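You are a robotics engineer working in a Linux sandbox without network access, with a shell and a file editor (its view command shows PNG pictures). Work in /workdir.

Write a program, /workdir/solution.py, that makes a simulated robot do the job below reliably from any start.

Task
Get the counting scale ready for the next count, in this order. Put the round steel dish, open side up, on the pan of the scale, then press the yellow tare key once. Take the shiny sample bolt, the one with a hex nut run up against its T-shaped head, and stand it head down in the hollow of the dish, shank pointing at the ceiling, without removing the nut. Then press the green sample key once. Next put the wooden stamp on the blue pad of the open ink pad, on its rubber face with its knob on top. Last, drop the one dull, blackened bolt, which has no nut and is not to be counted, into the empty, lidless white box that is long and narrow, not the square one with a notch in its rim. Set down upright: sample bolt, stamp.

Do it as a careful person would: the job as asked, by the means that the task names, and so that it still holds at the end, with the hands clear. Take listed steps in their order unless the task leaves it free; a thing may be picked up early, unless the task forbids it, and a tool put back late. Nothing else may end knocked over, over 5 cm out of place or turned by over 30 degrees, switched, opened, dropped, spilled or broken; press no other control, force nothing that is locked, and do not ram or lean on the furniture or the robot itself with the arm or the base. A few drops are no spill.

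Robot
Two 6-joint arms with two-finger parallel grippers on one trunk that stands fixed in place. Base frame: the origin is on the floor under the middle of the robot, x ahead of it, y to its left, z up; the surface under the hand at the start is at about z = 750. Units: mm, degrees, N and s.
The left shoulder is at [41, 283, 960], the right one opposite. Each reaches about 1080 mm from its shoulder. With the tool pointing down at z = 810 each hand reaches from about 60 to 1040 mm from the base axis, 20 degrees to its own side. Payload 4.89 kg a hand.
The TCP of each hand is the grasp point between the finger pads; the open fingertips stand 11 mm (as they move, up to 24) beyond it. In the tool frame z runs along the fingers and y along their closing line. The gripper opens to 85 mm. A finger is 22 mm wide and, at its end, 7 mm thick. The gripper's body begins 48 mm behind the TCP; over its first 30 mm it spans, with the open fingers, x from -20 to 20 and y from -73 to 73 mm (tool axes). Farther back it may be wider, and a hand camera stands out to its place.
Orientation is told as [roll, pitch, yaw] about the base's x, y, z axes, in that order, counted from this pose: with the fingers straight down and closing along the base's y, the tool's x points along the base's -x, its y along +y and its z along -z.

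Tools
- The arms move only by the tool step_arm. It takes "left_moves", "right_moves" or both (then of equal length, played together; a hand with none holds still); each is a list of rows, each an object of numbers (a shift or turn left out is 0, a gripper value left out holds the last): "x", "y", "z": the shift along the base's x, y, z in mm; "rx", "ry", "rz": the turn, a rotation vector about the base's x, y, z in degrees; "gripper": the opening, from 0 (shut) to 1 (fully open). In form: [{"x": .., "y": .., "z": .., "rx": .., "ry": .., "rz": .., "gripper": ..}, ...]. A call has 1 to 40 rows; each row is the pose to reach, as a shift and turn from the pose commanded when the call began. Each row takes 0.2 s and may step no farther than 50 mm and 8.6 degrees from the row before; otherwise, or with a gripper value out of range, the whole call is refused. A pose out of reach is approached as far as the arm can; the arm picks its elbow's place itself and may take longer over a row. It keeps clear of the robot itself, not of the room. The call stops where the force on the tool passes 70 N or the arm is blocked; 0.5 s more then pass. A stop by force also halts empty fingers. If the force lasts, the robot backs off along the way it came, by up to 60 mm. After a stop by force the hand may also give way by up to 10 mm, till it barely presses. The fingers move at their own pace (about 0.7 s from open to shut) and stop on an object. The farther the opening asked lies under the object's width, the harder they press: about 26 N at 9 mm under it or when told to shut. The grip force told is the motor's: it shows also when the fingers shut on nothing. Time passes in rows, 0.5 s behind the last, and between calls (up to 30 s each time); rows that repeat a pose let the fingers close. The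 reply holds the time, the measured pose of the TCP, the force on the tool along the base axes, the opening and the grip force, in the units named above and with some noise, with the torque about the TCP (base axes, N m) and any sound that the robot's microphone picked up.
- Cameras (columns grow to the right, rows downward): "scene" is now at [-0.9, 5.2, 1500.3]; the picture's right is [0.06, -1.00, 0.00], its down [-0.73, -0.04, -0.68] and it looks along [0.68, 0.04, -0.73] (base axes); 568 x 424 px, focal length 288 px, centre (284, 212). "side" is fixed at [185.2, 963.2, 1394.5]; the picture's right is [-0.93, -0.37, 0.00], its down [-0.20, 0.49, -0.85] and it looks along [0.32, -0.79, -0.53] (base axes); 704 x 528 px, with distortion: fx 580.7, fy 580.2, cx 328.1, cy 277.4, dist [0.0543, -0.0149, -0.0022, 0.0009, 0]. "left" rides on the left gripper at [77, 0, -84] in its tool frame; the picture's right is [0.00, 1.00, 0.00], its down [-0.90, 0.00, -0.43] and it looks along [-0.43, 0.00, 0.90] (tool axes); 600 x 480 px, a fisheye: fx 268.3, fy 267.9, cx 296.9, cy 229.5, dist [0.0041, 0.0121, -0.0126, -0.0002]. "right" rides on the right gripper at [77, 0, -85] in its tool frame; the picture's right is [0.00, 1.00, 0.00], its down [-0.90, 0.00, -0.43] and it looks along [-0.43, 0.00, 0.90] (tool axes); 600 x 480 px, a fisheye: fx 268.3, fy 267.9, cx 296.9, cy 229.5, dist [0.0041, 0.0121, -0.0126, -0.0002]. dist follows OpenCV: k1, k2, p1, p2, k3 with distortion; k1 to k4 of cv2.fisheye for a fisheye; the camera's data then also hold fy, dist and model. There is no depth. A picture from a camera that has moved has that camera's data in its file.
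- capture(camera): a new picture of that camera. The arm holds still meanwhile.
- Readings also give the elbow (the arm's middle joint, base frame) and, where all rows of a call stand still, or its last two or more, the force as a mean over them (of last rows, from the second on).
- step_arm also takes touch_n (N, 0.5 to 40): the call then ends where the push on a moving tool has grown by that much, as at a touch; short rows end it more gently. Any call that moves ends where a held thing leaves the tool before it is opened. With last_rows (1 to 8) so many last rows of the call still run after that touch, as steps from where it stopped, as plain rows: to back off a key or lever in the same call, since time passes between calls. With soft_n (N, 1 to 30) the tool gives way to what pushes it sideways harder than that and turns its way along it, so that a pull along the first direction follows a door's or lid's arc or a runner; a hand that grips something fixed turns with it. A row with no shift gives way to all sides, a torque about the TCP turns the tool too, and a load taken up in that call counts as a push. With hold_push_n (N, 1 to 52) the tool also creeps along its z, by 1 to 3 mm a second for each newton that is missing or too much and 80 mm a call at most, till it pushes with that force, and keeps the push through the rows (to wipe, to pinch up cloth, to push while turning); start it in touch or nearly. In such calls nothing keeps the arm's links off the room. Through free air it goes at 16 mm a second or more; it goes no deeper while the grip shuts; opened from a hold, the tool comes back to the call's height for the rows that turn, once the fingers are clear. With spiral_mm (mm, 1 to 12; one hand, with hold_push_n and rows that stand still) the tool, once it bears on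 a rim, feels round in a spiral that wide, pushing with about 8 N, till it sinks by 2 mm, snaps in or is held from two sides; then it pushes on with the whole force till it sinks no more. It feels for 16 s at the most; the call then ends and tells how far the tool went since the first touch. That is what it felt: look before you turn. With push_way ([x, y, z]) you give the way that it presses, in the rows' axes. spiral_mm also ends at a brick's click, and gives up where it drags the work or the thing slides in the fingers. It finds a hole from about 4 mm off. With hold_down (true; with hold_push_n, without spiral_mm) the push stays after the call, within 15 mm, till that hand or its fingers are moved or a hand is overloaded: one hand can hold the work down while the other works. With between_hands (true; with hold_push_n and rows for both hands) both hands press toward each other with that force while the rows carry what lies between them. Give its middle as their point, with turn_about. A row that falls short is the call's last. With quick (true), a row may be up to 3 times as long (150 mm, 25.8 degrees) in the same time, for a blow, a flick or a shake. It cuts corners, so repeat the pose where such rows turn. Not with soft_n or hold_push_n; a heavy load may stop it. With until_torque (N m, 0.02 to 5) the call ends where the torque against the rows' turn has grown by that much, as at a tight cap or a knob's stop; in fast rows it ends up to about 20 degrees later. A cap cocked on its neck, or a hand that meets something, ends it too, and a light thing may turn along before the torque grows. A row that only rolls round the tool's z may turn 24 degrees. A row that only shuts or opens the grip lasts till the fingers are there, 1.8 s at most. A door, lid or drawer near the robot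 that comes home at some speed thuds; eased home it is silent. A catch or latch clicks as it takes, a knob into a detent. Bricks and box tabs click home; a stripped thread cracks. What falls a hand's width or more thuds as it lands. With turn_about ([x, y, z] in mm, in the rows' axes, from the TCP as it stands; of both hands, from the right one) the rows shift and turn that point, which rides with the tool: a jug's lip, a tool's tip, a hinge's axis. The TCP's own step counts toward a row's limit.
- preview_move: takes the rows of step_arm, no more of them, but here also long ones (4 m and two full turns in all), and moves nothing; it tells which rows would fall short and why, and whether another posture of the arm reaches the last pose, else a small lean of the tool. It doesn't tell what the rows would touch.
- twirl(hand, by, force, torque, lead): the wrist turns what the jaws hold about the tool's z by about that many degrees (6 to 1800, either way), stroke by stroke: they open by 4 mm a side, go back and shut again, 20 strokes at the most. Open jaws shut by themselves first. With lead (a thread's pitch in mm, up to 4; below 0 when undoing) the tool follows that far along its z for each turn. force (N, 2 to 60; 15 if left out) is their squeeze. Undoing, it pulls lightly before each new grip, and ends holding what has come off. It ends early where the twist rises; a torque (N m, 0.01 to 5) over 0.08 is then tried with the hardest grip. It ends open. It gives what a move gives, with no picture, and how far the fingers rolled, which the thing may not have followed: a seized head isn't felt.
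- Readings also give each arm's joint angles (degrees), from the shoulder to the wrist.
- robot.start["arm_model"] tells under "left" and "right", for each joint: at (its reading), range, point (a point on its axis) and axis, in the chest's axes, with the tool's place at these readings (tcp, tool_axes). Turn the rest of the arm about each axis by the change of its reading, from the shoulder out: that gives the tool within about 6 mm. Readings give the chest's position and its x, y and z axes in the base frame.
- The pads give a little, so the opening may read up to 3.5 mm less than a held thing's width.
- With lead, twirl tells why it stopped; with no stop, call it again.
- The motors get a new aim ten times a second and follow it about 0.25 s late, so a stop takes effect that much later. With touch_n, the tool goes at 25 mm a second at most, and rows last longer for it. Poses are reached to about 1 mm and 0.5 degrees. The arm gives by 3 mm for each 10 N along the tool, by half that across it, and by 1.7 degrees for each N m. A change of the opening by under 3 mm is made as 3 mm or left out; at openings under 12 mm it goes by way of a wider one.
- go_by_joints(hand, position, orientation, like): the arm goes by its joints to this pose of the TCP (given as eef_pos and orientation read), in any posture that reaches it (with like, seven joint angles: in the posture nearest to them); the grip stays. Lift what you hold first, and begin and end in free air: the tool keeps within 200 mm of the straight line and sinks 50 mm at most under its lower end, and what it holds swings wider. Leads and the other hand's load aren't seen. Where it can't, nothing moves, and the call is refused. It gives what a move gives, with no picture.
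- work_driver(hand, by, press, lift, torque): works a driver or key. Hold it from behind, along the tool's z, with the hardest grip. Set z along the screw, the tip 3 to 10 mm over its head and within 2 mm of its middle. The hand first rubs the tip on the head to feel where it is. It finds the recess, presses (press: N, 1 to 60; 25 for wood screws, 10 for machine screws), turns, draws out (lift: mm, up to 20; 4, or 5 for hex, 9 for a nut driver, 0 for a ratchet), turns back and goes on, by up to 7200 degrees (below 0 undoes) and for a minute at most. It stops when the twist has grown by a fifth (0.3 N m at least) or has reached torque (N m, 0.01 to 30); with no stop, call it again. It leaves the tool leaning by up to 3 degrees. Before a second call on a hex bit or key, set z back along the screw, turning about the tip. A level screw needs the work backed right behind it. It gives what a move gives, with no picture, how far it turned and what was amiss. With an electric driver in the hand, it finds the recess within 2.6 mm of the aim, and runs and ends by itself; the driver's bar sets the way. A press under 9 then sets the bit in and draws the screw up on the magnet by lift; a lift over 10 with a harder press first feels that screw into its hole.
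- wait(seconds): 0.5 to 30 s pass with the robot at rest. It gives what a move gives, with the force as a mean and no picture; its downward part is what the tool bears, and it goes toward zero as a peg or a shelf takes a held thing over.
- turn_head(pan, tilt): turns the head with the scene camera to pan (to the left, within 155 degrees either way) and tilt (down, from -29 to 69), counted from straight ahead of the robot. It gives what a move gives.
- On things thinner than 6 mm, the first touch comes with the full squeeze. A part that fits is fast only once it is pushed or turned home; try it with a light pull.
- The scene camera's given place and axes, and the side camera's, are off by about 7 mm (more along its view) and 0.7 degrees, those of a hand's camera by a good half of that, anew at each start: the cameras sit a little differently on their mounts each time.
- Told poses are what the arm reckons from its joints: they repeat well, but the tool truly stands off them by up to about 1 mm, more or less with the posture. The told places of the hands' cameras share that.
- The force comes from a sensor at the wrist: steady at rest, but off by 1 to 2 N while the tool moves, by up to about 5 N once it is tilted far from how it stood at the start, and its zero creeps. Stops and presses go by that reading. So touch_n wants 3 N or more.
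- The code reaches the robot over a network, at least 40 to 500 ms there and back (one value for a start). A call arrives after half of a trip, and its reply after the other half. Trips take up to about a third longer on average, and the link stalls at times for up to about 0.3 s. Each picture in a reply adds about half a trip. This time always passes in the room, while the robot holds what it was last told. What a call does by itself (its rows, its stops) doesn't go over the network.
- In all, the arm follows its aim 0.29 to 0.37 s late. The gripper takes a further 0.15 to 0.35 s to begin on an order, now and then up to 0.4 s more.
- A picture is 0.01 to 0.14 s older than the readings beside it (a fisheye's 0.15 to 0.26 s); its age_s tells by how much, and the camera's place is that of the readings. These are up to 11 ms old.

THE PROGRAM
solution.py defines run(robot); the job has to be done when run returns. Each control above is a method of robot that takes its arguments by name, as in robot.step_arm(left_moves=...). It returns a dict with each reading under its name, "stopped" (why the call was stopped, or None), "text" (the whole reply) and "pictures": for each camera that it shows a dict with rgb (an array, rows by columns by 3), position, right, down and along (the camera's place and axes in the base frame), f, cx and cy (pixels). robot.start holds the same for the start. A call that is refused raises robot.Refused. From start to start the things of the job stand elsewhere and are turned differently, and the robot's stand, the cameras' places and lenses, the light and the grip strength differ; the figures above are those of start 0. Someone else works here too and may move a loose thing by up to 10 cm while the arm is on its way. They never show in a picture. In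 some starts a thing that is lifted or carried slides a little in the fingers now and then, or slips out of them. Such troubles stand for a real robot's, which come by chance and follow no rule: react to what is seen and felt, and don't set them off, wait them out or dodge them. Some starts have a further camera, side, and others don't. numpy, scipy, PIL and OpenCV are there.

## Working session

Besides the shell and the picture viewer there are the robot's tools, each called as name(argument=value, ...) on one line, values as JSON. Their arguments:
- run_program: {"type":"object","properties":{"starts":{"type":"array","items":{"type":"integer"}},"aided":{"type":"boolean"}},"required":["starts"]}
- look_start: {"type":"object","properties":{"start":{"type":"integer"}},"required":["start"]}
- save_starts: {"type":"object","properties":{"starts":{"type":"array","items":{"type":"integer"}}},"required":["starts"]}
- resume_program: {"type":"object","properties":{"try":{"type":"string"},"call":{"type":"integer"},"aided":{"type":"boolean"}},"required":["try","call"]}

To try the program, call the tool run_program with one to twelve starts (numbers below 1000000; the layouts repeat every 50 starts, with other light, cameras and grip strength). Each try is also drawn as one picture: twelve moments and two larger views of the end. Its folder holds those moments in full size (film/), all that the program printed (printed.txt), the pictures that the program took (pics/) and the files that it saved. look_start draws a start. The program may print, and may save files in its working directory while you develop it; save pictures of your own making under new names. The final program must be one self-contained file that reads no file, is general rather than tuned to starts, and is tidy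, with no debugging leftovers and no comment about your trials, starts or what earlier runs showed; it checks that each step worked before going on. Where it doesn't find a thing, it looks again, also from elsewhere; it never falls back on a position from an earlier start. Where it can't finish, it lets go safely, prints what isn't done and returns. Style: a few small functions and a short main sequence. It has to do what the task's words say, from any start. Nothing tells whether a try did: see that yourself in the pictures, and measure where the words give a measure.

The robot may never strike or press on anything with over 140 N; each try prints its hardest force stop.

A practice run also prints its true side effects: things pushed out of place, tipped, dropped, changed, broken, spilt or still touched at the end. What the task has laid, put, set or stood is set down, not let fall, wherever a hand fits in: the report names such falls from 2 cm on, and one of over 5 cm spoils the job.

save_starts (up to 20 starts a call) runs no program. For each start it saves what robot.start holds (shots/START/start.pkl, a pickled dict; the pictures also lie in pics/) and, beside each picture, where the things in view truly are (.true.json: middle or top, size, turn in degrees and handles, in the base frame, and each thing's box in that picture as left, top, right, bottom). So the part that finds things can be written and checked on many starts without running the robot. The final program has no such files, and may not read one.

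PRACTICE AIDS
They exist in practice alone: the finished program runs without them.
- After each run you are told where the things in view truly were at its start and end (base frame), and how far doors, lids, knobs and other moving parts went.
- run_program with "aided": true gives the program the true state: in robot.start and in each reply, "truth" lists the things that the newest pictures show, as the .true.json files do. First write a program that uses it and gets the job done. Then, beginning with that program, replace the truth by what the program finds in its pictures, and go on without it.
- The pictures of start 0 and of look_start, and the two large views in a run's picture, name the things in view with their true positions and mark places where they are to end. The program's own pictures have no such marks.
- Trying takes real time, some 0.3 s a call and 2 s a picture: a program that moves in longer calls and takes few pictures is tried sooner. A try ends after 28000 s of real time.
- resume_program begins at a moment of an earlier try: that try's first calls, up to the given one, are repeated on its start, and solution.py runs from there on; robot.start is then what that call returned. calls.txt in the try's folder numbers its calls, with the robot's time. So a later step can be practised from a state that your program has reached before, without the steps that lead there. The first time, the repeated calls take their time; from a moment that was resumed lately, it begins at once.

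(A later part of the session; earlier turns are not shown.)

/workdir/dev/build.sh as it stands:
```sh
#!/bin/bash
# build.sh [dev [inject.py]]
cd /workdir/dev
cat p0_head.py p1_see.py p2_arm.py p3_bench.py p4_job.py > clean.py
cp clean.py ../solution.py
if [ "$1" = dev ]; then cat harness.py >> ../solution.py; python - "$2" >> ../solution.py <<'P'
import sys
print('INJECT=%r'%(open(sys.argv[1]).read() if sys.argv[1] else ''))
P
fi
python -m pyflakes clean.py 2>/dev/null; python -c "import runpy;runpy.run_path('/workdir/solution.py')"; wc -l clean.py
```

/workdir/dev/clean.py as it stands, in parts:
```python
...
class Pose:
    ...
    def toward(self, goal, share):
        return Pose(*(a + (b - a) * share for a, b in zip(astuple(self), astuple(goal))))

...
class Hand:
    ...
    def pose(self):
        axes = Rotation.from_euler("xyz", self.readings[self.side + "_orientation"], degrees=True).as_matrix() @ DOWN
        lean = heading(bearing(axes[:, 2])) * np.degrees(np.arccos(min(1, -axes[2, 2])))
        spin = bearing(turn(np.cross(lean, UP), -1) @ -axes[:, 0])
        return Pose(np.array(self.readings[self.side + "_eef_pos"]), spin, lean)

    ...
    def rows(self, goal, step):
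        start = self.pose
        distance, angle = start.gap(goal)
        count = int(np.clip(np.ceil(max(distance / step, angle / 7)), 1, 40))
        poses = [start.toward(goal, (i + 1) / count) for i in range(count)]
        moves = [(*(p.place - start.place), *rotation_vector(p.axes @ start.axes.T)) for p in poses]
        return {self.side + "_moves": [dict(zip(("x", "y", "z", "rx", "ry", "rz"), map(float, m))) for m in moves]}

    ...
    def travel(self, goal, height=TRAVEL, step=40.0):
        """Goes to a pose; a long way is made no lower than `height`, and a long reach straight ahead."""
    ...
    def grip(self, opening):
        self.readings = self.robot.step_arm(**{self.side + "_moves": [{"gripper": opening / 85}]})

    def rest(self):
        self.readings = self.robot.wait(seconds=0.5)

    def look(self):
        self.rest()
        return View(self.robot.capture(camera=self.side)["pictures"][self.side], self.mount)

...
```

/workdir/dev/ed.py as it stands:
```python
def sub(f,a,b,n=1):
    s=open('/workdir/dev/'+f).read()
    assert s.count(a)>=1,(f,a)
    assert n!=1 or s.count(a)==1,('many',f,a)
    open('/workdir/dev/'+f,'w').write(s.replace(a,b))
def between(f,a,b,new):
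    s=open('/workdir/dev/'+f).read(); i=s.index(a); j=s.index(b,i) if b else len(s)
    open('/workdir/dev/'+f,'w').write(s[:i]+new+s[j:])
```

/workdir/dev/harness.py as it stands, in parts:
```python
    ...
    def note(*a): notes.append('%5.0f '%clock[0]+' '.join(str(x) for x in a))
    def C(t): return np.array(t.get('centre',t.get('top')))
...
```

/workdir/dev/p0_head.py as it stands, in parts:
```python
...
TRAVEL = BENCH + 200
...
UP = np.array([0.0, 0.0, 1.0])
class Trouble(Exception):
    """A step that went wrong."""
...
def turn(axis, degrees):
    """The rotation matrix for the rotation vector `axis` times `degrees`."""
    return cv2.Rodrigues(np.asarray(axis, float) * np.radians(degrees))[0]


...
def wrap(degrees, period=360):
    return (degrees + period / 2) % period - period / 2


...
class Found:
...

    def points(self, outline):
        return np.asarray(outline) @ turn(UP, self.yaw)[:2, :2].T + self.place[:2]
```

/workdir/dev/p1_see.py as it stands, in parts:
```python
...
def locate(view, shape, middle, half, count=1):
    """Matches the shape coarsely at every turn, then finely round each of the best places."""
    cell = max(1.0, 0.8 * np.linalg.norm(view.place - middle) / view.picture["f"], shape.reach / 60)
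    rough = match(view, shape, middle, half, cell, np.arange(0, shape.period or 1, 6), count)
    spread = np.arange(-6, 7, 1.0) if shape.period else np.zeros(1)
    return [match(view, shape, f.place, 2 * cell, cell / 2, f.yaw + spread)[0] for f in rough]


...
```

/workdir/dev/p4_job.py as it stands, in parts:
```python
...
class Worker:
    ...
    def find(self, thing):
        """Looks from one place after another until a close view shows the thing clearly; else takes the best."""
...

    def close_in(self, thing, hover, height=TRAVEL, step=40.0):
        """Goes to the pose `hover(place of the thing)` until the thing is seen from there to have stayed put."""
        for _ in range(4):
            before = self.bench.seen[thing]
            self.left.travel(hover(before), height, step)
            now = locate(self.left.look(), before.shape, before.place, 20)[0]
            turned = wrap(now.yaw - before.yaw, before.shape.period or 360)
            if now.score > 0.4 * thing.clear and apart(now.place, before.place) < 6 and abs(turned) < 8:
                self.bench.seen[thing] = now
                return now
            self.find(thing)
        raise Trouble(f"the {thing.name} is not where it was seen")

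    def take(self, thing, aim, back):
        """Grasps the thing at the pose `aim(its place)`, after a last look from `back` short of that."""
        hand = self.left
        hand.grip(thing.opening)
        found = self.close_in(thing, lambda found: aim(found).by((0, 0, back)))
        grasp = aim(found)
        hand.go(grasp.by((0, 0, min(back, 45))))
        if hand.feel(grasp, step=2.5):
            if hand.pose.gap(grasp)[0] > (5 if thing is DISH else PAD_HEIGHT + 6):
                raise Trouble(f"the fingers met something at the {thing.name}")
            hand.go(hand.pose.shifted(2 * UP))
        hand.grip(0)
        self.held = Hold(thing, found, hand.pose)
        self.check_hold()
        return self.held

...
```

run_program(starts=[171,174,177,178], aided=true)

```text
start 171: the program ran to its end; ended at 2161 s after 1290 calls; force stops 0; side effects: stamp tipped; picture: runs/022_start171/film.png
truly, at the start (base frame, mm): steel parts dish middle [401.0, -4.0, 771.0], turned 171.0 degrees; scale pan top [435.0, -300.0, 812.0], turned -90.0 degrees; tare key middle [321.0, -324.0, 789.0], slid to -0.0 (shut 0.0, open 2.0); sample bolt middle [520.0, -48.0, 757.0], turned 90.0 degrees; dish top [401.0, -4.0, 764.0], turned 171.0 degrees; sample key middle [321.0, -350.0, 789.0], slid to -0.0 (shut 0.0, open 2.0); rubber stamp middle [557.0, 57.0, 789.0], turned -60.0 degrees; ink pad top [377.0, 234.0, 764.0], turned 11.0 degrees; blackened t-bolt middle [338.0, 117.0, 755.0], turned -2.0 degrees; oblong lidless box middle [987.0, 176.0, 800.0], turned -139.0 degrees; shipping carton near flap middle [742.0, -240.0, 1113.0], turned to -0.0 degrees (shut 0.0, open 150.0); shipping carton right flap middle [858.0, -374.0, 1119.0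], turned to -0.0 degrees (shut 0.0, open 150.0); scale pan middle [435.0, -300.0, 808.0], turned -90.0 degrees; counting scale middle [405.0, -300.0, 777.0], turned -90.0 degrees; shipping carton left flap middle [915.0, -199.0, 1119.0], turned to -0.0 degrees (shut 0.0, open 150.0); ink pad middle [370.0, 270.0, 758.0], turned 11.0 degrees
truly, at the end (base frame, mm): steel parts dish middle [401.0, -4.0, 771.0], turned 171.0 degrees; scale pan top [435.0, -300.0, 812.0], turned -90.0 degrees; tare key middle [321.0, -324.0, 789.0], slid to -0.0 (shut 0.0, open 2.0); sample bolt middle [520.0, -48.0, 757.0], turned 90.0 degrees; dish top [401.0, -4.0, 764.0], turned 171.0 degrees; sample key middle [321.0, -350.0, 789.0], slid to -0.0 (shut 0.0, open 2.0); rubber stamp middle [485.0, 352.0, 765.0], turned 179.0 degrees; ink pad top [377.0, 237.0, 764.0], turned 7.0 degrees; blackened t-bolt middle [338.0, 117.0, 755.0], turned -2.0 degrees; oblong lidless box middle [987.0, 176.0, 800.0], turned -139.0 degrees; reject bin middle [410.0, -690.0, 812.0], turned -90.0 degrees; bore gauge middle [350.0, -500.0, 778.0], turned -90.0 degrees; part-filled box left dust flap middle [426.0, -839.0, 865.0], turned to 120.0 degrees (shut 0.0, open 120.0); power key middle [321.0, -403.0, 789.0], slid to -0.0 (shut 0.0, open 2.0); clear key middle [321.0, -377.0, 789.0], slid to -0.0 (shut 0.0, open 2.0); scale pan middle [435.0, -300.0, 808.0], turned -90.0 degrees
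truly, parts that move: tare key slides from 0 (shut) to 2 (open) mm: -0 at the start, -0 to -0 on the way, -0 at the end; sample key slides from 0 (shut) to 2 (open) mm: -0 at the start, -0 to -0 on the way, -0 at the end; shipping carton near flap turns from 0 (shut) to 150 (open) degrees: -0 at the start, -0 to -0 on the way, -0 at the end; shipping carton right flap turns from 0 (shut) to 150 (open) degrees: -0 at the start, -0 to -0 on the way, -0 at the end; shipping carton left flap turns from 0 (shut) to 150 (open) degrees: -0 at the start, -0 to -0 on the way, -0 at the end; clear key slides from 0 (shut) to 2 (open) mm: -0 at the start, -0 to -0 on the way, -0 at the end; power key slides from 0 (shut) to 2 (open) mm: -0 at the start, -0 to -0 on the way, -0 at the end; part-filled box left dust flap turns from 0 (shut) to 120 (open) degrees: 120 at the start, 120 to 120 on the way, 120 at the end
Trouble: the stamp is not where it was seen
Trouble: stopped in row 7 (left hand): the held thing left the tool; the commanded pose is now the measured one
Trouble: the stamp is not where it was seen
Trouble: the stamp is not where it was seen
Trouble: the stamp is not where it was seen
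Trouble: the stamp is not where it was seen
Trouble: the stamp is not where it was seen
Trouble: the stamp is not where it was seen
Trouble: the stamp is not where it was seen
All steps are done.

start 174: the program ran to its end; ended at 1886 s after 1152 calls; force stops 0; side effects: stamp tipped; stamp on the floor; stamp was dropped, not set down; picture: runs/022_start174/film.png
truly, at the start (base frame, mm): steel parts dish middle [380.0, -12.0, 771.0], turned 95.0 degrees; scale pan top [435.0, -250.0, 812.0], turned -90.0 degrees; tare key middle [321.0, -274.0, 789.0], slid to -0.0 (shut 0.0, open 2.0); sample bolt middle [520.0, 2.0, 757.0], turned 90.0 degrees; dish top [380.0, -12.0, 764.0], turned 95.0 degrees; sample key middle [321.0, -300.0, 789.0], slid to -0.0 (shut 0.0, open 2.0); rubber stamp middle [534.0, 386.0, 789.0], turned 26.0 degrees; ink pad top [310.0, 288.0, 764.0], turned -78.0 degrees; blackened t-bolt middle [306.0, 198.0, 755.0], turned 167.0 degrees; oblong lidless box middle [987.0, 226.0, 800.0], turned -139.0 degrees; shipping carton near flap middle [742.0, -190.0, 1113.0], turned to -0.0 degrees (shut 0.0, open 150.0); shipping carton right flap middle [858.0, -324.0, 1119.0], turned to -0.0 degrees (shut 0.0, open 150.0); scale pan middle [435.0, -250.0, 808.0], turned -90.0 degrees; shipping carton left flap middle [915.0, -149.0, 1119.0], turned to -0.0 degrees (shut 0.0, open 150.0); shipping carton middle [886.0, -237.0, 933.0], turned -108.0 degrees; counting scale middle [405.0, -250.0, 777.0], turned -90.0 degrees
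truly, at the end (base frame, mm): steel parts dish middle [380.0, -12.0, 771.0], turned 95.0 degrees; scale pan top [435.0, -250.0, 812.0], turned -90.0 degrees; tare key middle [321.0, -274.0, 789.0], slid to -0.0 (shut 0.0, open 2.0); sample bolt middle [520.0, 2.0, 757.0], turned 90.0 degrees; dish top [380.0, -12.0, 764.0], turned 95.0 degrees; sample key middle [321.0, -300.0, 789.0], slid to -0.0 (shut 0.0, open 2.0); rubber stamp middle [-849.0, 516.0, 15.0], turned 95.0 degrees; ink pad top [310.0, 287.0, 764.0], turned -78.0 degrees; blackened t-bolt middle [306.0, 198.0, 755.0], turned 167.0 degrees; oblong lidless box middle [987.0, 226.0, 800.0], turned -139.0 degrees; part-filled box left dust flap middle [426.0, -789.0, 865.0], turned to 120.0 degrees (shut 0.0, open 120.0); reject bin middle [410.0, -640.0, 812.0], turned -90.0 degrees; part-filled box lid middle [573.0, -863.0, 948.0], turned to 112.0 degrees (shut 0.0, open 112.0); bore gauge middle [350.0, -450.0, 778.0], turned -90.0 degrees; power key middle [321.0, -353.0, 789.0], slid to -0.0 (shut 0.0, open 2.0); clear key middle [321.0, -327.0, 789.0], slid to -0.0 (shut 0.0, open 2.0)
truly, parts that move: tare key slides from 0 (shut) to 2 (open) mm: -0 at the start, -0 to -0 on the way, -0 at the end; sample key slides from 0 (shut) to 2 (open) mm: -0 at the start, -0 to -0 on the way, -0 at the end; shipping carton near flap turns from 0 (shut) to 150 (open) degrees: -0 at the start, -0 to -0 on the way, -0 at the end; shipping carton right flap turns from 0 (shut) to 150 (open) degrees: -0 at the start, -0 to -0 on the way, -0 at the end; shipping carton left flap turns from 0 (shut) to 150 (open) degrees: -0 at the start, -0 to -0 on the way, -0 at the end; clear key slides from 0 (shut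) to 2 (open) mm: -0 at the start, -0 to -0 on the way, -0 at the end; power key slides from 0 (shut) to 2 (open) mm: -0 at the start, -0 to -0 on the way, -0 at the end; part-filled box left dust flap turns from 0 (shut) to 120 (open) degrees: 120 at the start, 120 to 120 on the way, 120 at the end
Trouble: the hand has no room or no reach there
Trouble: the hand has no room or no reach there
Trouble: the hand has no room or no reach there
Trouble: the hand has no room or no reach there
Trouble: the hand has no room or no reach there
Trouble: the hand has no room or no reach there
Trouble: the hand has no room or no reach there
All steps are done.

start 177: the program ran to its end; ended at 1812 s after 1079 calls; force stops 0; side effects: stamp tipped; picture: runs/022_start177/film.png
truly, at the start (base frame, mm): steel parts dish middle [380.0, 80.0, 771.0], turned -90.0 degrees; scale pan top [435.0, -200.0, 812.0], turned -90.0 degrees; tare key middle [321.0, -224.0, 789.0], slid to -0.0 (shut 0.0, open 2.0); sample bolt middle [520.0, 52.0, 757.0], turned 90.0 degrees; dish top [380.0, 80.0, 764.0], turned -90.0 degrees; sample key middle [321.0, -250.0, 789.0], slid to -0.0 (shut 0.0, open 2.0); rubber stamp middle [515.0, 576.0, 789.0], turned 3.0 degrees; ink pad top [397.0, 275.0, 764.0], turned 19.0 degrees; blackened t-bolt middle [532.0, 253.0, 755.0], turned 145.0 degrees; oblong lidless box middle [987.0, 276.0, 800.0], turned -139.0 degrees; shipping carton near flap middle [742.0, -140.0, 1113.0], turned to -0.0 degrees (shut 0.0, open 150.0); shipping carton right flap middle [858.0, -274.0, 1119.0], turned to -0.0 degrees (shut 0.0, open 150.0); scale pan middle [435.0, -200.0, 808.0], turned -90.0 degrees; shipping carton left flap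 middle [915.0, -99.0, 1119.0], turned to -0.0 degrees (shut 0.0, open 150.0); counting scale middle [405.0, -200.0, 777.0], turned -90.0 degrees; shipping carton middle [886.0, -187.0, 933.0], turned -108.0 degrees
truly, at the end (base frame, mm): steel parts dish middle [380.0, 80.0, 771.0], turned -90.0 degrees; scale pan top [435.0, -200.0, 812.0], turned -90.0 degrees; tare key middle [321.0, -224.0, 789.0], slid to -0.0 (shut 0.0, open 2.0); sample bolt middle [520.0, 52.0, 757.0], turned 90.0 degrees; dish top [380.0, 80.0, 764.0], turned -90.0 degrees; sample key middle [321.0, -250.0, 789.0], slid to -0.0 (shut 0.0, open 2.0); rubber stamp middle [390.0, 229.0, 773.0], turned 55.0 degrees; ink pad top [399.0, 274.0, 764.0], turned 20.0 degrees; blackened t-bolt middle [532.0, 253.0, 755.0], turned 145.0 degrees; oblong lidless box middle [987.0, 276.0, 800.0], turned -139.0 degrees; part-filled box left dust flap middle [426.0, -739.0, 865.0], turned to 120.0 degrees (shut 0.0, open 120.0); part-filled box lid middle [573.0, -813.0, 948.0], turned to 112.0 degrees (shut 0.0, open 112.0); reject bin middle [410.0, -590.0, 812.0], turned -90.0 degrees; bore gauge middle [350.0, -400.0, 778.0], turned -90.0 degrees; part-filled box right dust flap middle [434.0, -900.0, 866.0], turned to 115.0 degrees (shut 0.0, open 115.0); part-filled box middle [430.0, -820.0, 802.0], turned -87.0 degrees
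truly, parts that move: tare key slides from 0 (shut) to 2 (open) mm: -0 at the start, -0 to -0 on the way, -0 at the end; sample key slides from 0 (shut) to 2 (open) mm: -0 at the start, -0 to -0 on the way, -0 at the end; shipping carton near flap turns from 0 (shut) to 150 (open) degrees: -0 at the start, -0 to -0 on the way, -0 at the end; shipping carton right flap turns from 0 (shut) to 150 (open) degrees: -0 at the start, -0 to -0 on the way, -0 at the end; shipping carton left flap turns from 0 (shut) to 150 (open) degrees: -0 at the start, -0 to -0 on the way, -0 at the end; clear key slides from 0 (shut) to 2 (open) mm: -0 at the start, -0 to -0 on the way, -0 at the end; power key slides from 0 (shut) to 2 (open) mm: -0 at the start, -0 to -0 on the way, -0 at the end; part-filled box left dust flap turns from 0 (shut) to 120 (open) degrees: 120 at the start, 120 to 120 on the way, 120 at the end
Trouble: the stamp is not where it was seen
Trouble: the stamp is not where it was seen
Trouble: the stamp is not where it was seen
Trouble: the stamp is not where it was seen
Trouble: the stamp is not where it was seen
Trouble: the stamp is not where it was seen
Trouble: the stamp is not where it was seen
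All steps are done.

start 178: the program ran to its end; ended at 912 s after 591 calls; force stops 0; side effects: none; picture: runs/022_start178/film.png
truly, at the start (base frame, mm): steel parts dish middle [417.0, 107.0, 771.0], turned 101.0 degrees; scale pan top [485.0, -250.0, 812.0], turned -90.0 degrees; tare key middle [371.0, -274.0, 789.0], slid to -0.0 (shut 0.0, open 2.0); sample bolt middle [570.0, 2.0, 757.0], turned 90.0 degrees; dish top [417.0, 107.0, 764.0], turned 101.0 degrees; sample key middle [371.0, -300.0, 789.0], slid to -0.0 (shut 0.0, open 2.0); rubber stamp middle [543.0, 481.0, 789.0], turned 140.0 degrees; ink pad top [494.0, 340.0, 764.0], turned 92.0 degrees; blackened t-bolt middle [591.0, 93.0, 755.0], turned 151.0 degrees; oblong lidless box middle [1037.0, 226.0, 800.0], turned -139.0 degrees; shipping carton near flap middle [792.0, -190.0, 1113.0], turned to -0.0 degrees (shut 0.0, open 150.0); shipping carton right flap middle [908.0, -324.0, 1119.0], turned to -0.0 degrees (shut 0.0, open 150.0); ink pad middle [458.0, 339.0, 758.0], turned 92.0 degrees; scale pan middle [485.0, -250.0, 808.0], turned -90.0 degrees; shipping carton left flap middle [965.0, -149.0, 1119.0], turned to -0.0 degrees (shut 0.0, open 150.0); counting scale middle [455.0, -250.0, 777.0], turned -90.0 degrees
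truly, at the end (base frame, mm): steel parts dish middle [417.0, 107.0, 771.0], turned 101.0 degrees; scale pan top [485.0, -250.0, 812.0], turned -90.0 degrees; tare key middle [371.0, -274.0, 789.0], slid to -0.0 (shut 0.0, open 2.0); sample bolt middle [581.0, 1.0, 757.0], turned 76.0 degrees; dish top [417.0, 107.0, 764.0], turned 101.0 degrees; sample key middle [371.0, -300.0, 789.0], slid to -0.0 (shut 0.0, open 2.0); rubber stamp middle [501.0, 342.0, 803.0], turned 92.0 degrees; ink pad top [498.0, 341.0, 764.0], turned 92.0 degrees; blackened t-bolt middle [591.0, 93.0, 755.0], turned 151.0 degrees; oblong lidless box middle [1037.0, 226.0, 800.0], turned -139.0 degrees; part-filled box left dust flap middle [476.0, -789.0, 865.0], turned to 120.0 degrees (shut 0.0, open 120.0); reject bin middle [460.0, -640.0, 812.0], turned -90.0 degrees; bore gauge middle [400.0, -450.0, 778.0], turned -90.0 degrees; part-filled box lid middle [623.0, -863.0, 948.0], turned to 112.0 degrees (shut 0.0, open 112.0); power key middle [371.0, -353.0, 789.0], slid to -0.0 (shut 0.0, open 2.0); clear key middle [371.0, -327.0, 789.0], slid to -0.0 (shut 0.0, open 2.0)
truly, parts that move: tare key slides from 0 (shut) to 2 (open) mm: -0 at the start, -0 to -0 on the way, -0 at the end; sample key slides from 0 (shut) to 2 (open) mm: -0 at the start, -0 to -0 on the way, -0 at the end; shipping carton near flap turns from 0 (shut) to 150 (open) degrees: -0 at the start, -0 to -0 on the way, -0 at the end; shipping carton right flap turns from 0 (shut) to 150 (open) degrees: -0 at the start, -0 to -0 on the way, -0 at the end; shipping carton left flap turns from 0 (shut) to 150 (open) degrees: -0 at the start, -0 to -0 on the way, -0 at the end; clear key slides from 0 (shut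) to 2 (open) mm: -0 at the start, -0 to -0 on the way, -0 at the end; power key slides from 0 (shut) to 2 (open) mm: -0 at the start, -0 to -0 on the way, -0 at the end; part-filled box left dust flap turns from 0 (shut) to 120 (open) degrees: 120 at the start, 120 to 120 on the way, 120 at the end
Trouble: stopped in row 3 (left hand): the held thing left the tool; the commanded pose is now the measured one
Trouble: the stamp is not properly between the fingers
All steps are done.
```

```bash
cd /workdir/runs; for d in 022*; do echo $d; grep "===\|PRINT\|STOP\|SLID" $d/notes.txt | cut -c1-130 | head -20; done
```

```text
022_start171
  149 === TOPPLED [386. 289. 774.] 3.0 103
  372 PRINT Trouble: the stamp is not where it was seen
  494 TRUE-SLID rubber stamp [ 44.9 -13.1  81.1] at [473. 401. 765.] tilt 91 w 0.0
  494 STOP stopped in row 7 (left hand): the held thing left the tool; the commanded pose is now the measured one [] [487.3, 353.2
  494 PRINT Trouble: stopped in row 7 (left hand): the held thing left the tool; the commanded pose is now the measured one
  662 === RESULT True [373. 244. 803.] 0
  726 === TOPPLED [430. 217. 775.] -70.0 73
  942 === RESULT True [374. 236. 803.] 0
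 1002 === TOPPLED [380. 204. 775.] 7.0 74
 1070 TRUE-SLID rubber stamp [ 0.8 -2.1  1.1] at [489. 353. 883.] tilt 80 w 15.2
 1211 PRINT Trouble: the stamp is not where it was seen
 1362 PRINT Trouble: the stamp is not where it was seen
 1514 PRINT Trouble: the stamp is not where it was seen
 1665 PRINT Trouble: the stamp is not where it was seen
 1816 PRINT Trouble: the stamp is not where it was seen
 1967 PRINT Trouble: the stamp is not where it was seen
 2117 PRINT Trouble: the stamp is not where it was seen
 2154 === RESULT False [485. 352. 765.] 91
 2154 PRINT All steps are done.
022_start174
  132 === TOPPLED [354. 368. 795.] -68.0 14
  210 === RESULT True [308. 285. 803.] 0
  259 STOP None ['heard: thud'] [390.2, 388.0, 830.8] 51.1
  261 STOP None ['heard: thud, thud'] [440.3, 402.2, 860.6] 51.1
  267 === TOPPLED [-849.  516.   15.] 95.0 91
  464 PRINT Trouble: the hand has no room or no reach there
  657 PRINT Trouble: the hand has no room or no reach there
  853 PRINT Trouble: the hand has no room or no reach there
 1044 PRINT Trouble: the hand has no room or no reach there
 1238 PRINT Trouble: the hand has no room or no reach there
 1455 PRINT Trouble: the hand has no room or no reach there
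 1672 PRINT Trouble: the hand has no room or no reach there
 1877 === RESULT False [-849.  516.   15.] 91
 1877 PRINT All steps are done.
022_start177
  162 === TOPPLED [400. 265. 780.] 47.0 91
  400 === RESULT True [397. 273. 803.] 0
  468 === TOPPLED [349. 187. 789.] 0.0 0
  557 === RESULT True [404. 277. 803.] 0
  623 === TOPPLED [390. 229. 773.] 55.0 109
  770 PRINT Trouble: the stamp is not where it was seen
  936 PRINT Trouble: the stamp is not where it was seen
 1098 PRINT Trouble: the stamp is not where it was seen
 1262 PRINT Trouble: the stamp is not where it was seen
 1429 PRINT Trouble: the stamp is not where it was seen
 1595 PRINT Trouble: the stamp is not where it was seen
 1762 PRINT Trouble: the stamp is not where it was seen
 1802 === RESULT False [390. 229. 773.] 109
 1802 PRINT All steps are done.
022_start178
  131 STOP stopped in row 3 (left hand): the held thing left the tool; the commanded pose is now the measured one [] [543.2, 480.3
  131 PRINT Trouble: stopped in row 3 (left hand): the held thing left the tool; the commanded pose is now the measured one
  200 === TOPPLED [494. 364. 780.] 164.0 91
  321 PRINT Trouble: the stamp is not properly between the fingers
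  484 === RESULT True [496. 339. 803.] 0
  544 === TOPPLED [465. 326. 775.] -93.0 81
  758 === RESULT True [500. 339. 803.] 0
  818 === TOPPLED [429. 350. 793.] 101.0 0
  869 TRUE-SLID rubber stamp [-0.6  1.   1.6] at [501. 341. 828.] tilt 0 w 28.3
  903 === RESULT True [501. 342. 803.] 0
  903 PRINT All steps are done.
```

```bash
cd /workdir/runs; awk '$1>=149 && $1<=375 || $1>=1002 && $1<=1215' 022_start171/notes.txt | grep -v "ink pad"| cut -c1-120; echo;  awk '$1>=623 && $1<=772' 022_start177/notes.txt | grep -v "ink pad"| cut -c1-120; echo; awk '$1>=200 && $1<=484' 022_start178/notes.txt | grep -v "ink pad"| cut -c1-150
```

```text
  149 === TOPPLED [386. 289. 774.] 3.0 103
  172 find stamp err [0.1 0.4] a-89 z750 s0.70 FALLEN pic 11
  198 find blackened bolt err [-2.7  0. ] a0 z750 s0.78 pic 14
  209 hover stamp err [-0.4  3.9] a-90 z750 s0.62 FALLEN spin -86 pic 15
  217 feel left True [ 0.8 -0.4  4.4] 
  220 TRUE-MOVED rubber stamp [386. 289. 774.] 3.0 -> [388. 300. 774.] 5.0 tilt 104 hand [388.9, 295.0, 784.6]
  220 took stamp 16.0
  237 feel left True [ 0.3 -0.2 17.5] 
  256 find stamp err [-1.4  0.3] a-89 z750 s0.77 FALLEN pic 17
  286 find stamp err [-1.4  0.3] a-90 z750 s0.77 FALLEN pic 20
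  315 find stamp err [-1.4  0.3] a-89 z750 s0.76 FALLEN pic 23
  344 find stamp err [-1.4 -0.2] a-90 z750 s0.77 FALLEN pic 26
  372 find stamp err [-0.9  0.3] a-89 z750 s0.77 FALLEN pic 29
  372 PRINT Trouble: the stamp is not where it was seen
 1002 === TOPPLED [380. 204. 775.] 7.0 74
 1024 find stamp err [-1.  -1.6] a-90 z750 s0.68 FALLEN pic 91
 1039 find blackened bolt err [-2.9 -0.5] a0 z750 s0.84 pic 93
 1050 hover stamp err [-0.5 -5.1] a-90 z750 s0.56 FALLEN spin -83 pic 94
 1057 feel left True [0.7 4.9 9.1] 
 1060 TRUE-MOVED rubber stamp [380. 204. 775.] 7.0 -> [380. 213. 775.] 6.0 tilt 83 hand [379.0, 213.5, 790.8]
 1060 took stamp 15.6
 1070 TRUE-SLID rubber stamp [ 0.8 -2.1  1.1] at [489. 353. 883.] tilt 80 w 15.2
 1077 feel left True [-0.3 -0.7 22.7] 
 1096 find stamp err [-1.  -0.6] a-91 z750 s0.73 FALLEN pic 96
 1126 find stamp err [-1.  -0.5] a-91 z750 s0.74 FALLEN pic 99
 1154 find stamp err [-1.  -0.5] a-90 z750 s0.74 FALLEN pic 102
 1182 find stamp err [-1.  -0.4] a-91 z750 s0.74 FALLEN pic 105
 1211 find stamp err [-1.  -0.3] a-91 z750 s0.73 FALLEN pic 108
 1211 PRINT Trouble: the stamp is not where it was seen

  623 === TOPPLED [390. 229. 773.] 55.0 109
  647 find stamp err [ 1.7 -2.2] a91 z750 s0.77 FALLEN pic 54
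  664 find blackened bolt err [ 0.6 -0.9] a0 z750 s0.74 pic 56
  688 find stamp err [ 1.8 -2.2] a91 z750 s0.77 FALLEN pic 59
  715 find stamp err [ 2.3 -2.7] a91 z750 s0.77 FALLEN pic 62
  742 find stamp err [ 2.  -2.6] a92 z750 s0.76 FALLEN pic 65
  770 find stamp err [ 1.9 -2.5] a91 z750 s0.76 FALLEN pic 68
  770 PRINT Trouble: the stamp is not where it was seen

  200 === TOPPLED [494. 364. 780.] 164.0 91
  221 find stamp err [1.4 0.1] a91 z764 s0.85 FALLEN pic 16
  246 find blackened bolt err [2.4 0.2] a0 z750 s0.71 pic 19
  256 hover stamp err [ 1.9 -1.4] a90 z764 s0.83 FALLEN spin 75 pic 20
  263 feel left False [ 0.6 -0.4  0.1] 
  265 TRUE-MOVED rubber stamp [494. 364. 780.] 164.0 -> [499. 370. 780.] 164.0 tilt 90 hand [499.4, 371.5, 793.0]
  265 took stamp 16.8
  282 feel left True [ 0.2  0.2 21.1] 
  284 TRUE-MOVED sample bolt [570.   1. 757.] 90.0 -> [580.   1. 757.] 77.0 tilt 95 hand [540.5, 6.9, 778.2]
  299 find stamp err [0.7 0.1] a89 z750 s0.86 FALLEN pic 22
  311 hover stamp err [0.2 1.6] a90 z750 s0.78 FALLEN spin -90 pic 23
  314 TRUE-MOVED rubber stamp [541.   9. 765.] 1.0 -> [495. -14. 765.] 1.0 tilt 91 hand [542.5, -45.9, 814.9]
  318 TRUE-MOVED rubber stamp [495. -14. 765.] 1.0 -> [480. -22. 765.] 1.0 tilt 91 hand [541.7, -23.6, 782.2]
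  318 feel left True [-0.1 -2.9  4.9] 
  321 PRINT Trouble: the stamp is not properly between the fingers
  360 find stamp err [0.8 0.1] a90 z750 s0.87 FALLEN pic 27
  372 hover stamp err [0.3 1.6] a91 z750 s0.79 FALLEN spin -89 pic 28
  379 feel left False [-0.2  0.   0.1] 
  381 took stamp 28.3
  395 feel left True [-0.   0.4 21.1] 
  424 find stamp err [1.2 0.3] a0 z750 s0.86 pic 32
  429 put_stamp_on_pad [([-0.0, 0.0], 0.7)]
  435 hover stamp err [-2.3  0.3] a1 z750 s0.80 spin -0 pic 34
  442 feel left False [ 0.2  0.5 -0.2] 
  444 took stamp 28.3
  458 feel left True [ 0.2  0.1 22.1] 
  484 find stamp err [ 1.  -0.3] a0 z764 s0.86 pic 39
  484 === RESULT True [496. 339. 803.] 0
```

```bash
cd /workdir/dev; cat > e1.py <<'E'
from ed import *
between('p4_job.py','    def close_in(','    def take(self','''    def close_in(self, thing, hover, height=TRAVEL, step=40.0):
        """Goes to the pose `hover(place of the thing)`, until a look or a new search shows that it has stayed put."""
        for _ in range(4):
            before = self.bench.seen[thing]
            self.left.travel(hover(before), height, step)
            now = locate(self.left.look(), before.shape, before.place, 20)[0]
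            if now.score > 0.4 * thing.clear and now.agrees_with(before):
                self.bench.seen[thing] = now
                return now
            if self.find(thing).agrees_with(before):
                self.left.travel(hover(before), height, step)
                return before
        raise Trouble(f"the {thing.name} is not where it was seen")

''')
sub('p0_head.py','''    def points(self, outline):
        return np.asarray(outline) @ turn(UP, self.yaw)[:2, :2].T + self.place[:2]
''','''    def points(self, outline):
        return np.asarray(outline) @ turn(UP, self.yaw)[:2, :2].T + self.place[:2]

    def agrees_with(self, other):
        turned = wrap(self.yaw - other.yaw, self.shape.period or 360)
        return np.linalg.norm(self.place - other.place) < 6 and abs(turned) < 8
''')
E
python e1.py
cat > inj_drop.py <<'E'
rng=np.random.default_rng(int(abs(robot.start['left_eef_pos'][0])*10))
PLAN={'dish':[rng.choice([1,1,2])],'sample bolt':[rng.choice([0,1,1,2,3])],'blackened bolt':[rng.choice([0,1,1,2])]}
cnt={}
def mk(name):
    old=getattr(Hand,name)
    def new(s,goal,*a,**k):
        w=W[0]
        if s.side=='left' and w.held and PLAN.get(w.held.thing.name):
            n=w.held.thing.name; c=cnt.get(n,0); cnt[n]=c+1
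            if c>=PLAN[n][0]:
                PLAN[n].pop(0); cnt[n]=0
                mid=s.pose.toward(goal,rng.uniform(.25,1 if name=='go' else .4)); s.readings=s.robot.step_arm(**s.rows(mid,20))
                s.grip(w.held.thing.opening); s.rest(); s.grip(0)
                t=T[NAMES[n]]; note('=== DROPPED',n,c,'hand',s.pose.place,'->',C(t),t['yaw'],t['tilt'],'w',s.width)
                if name=='feel': return True
                raise Trouble('left the tool')
        return old(s,goal,*a,**k)
    setattr(Hand,name,new)
mk('go'); mk('feel')
E
./build.sh dev inj_drop.py
```

```text
1033 clean.py
```

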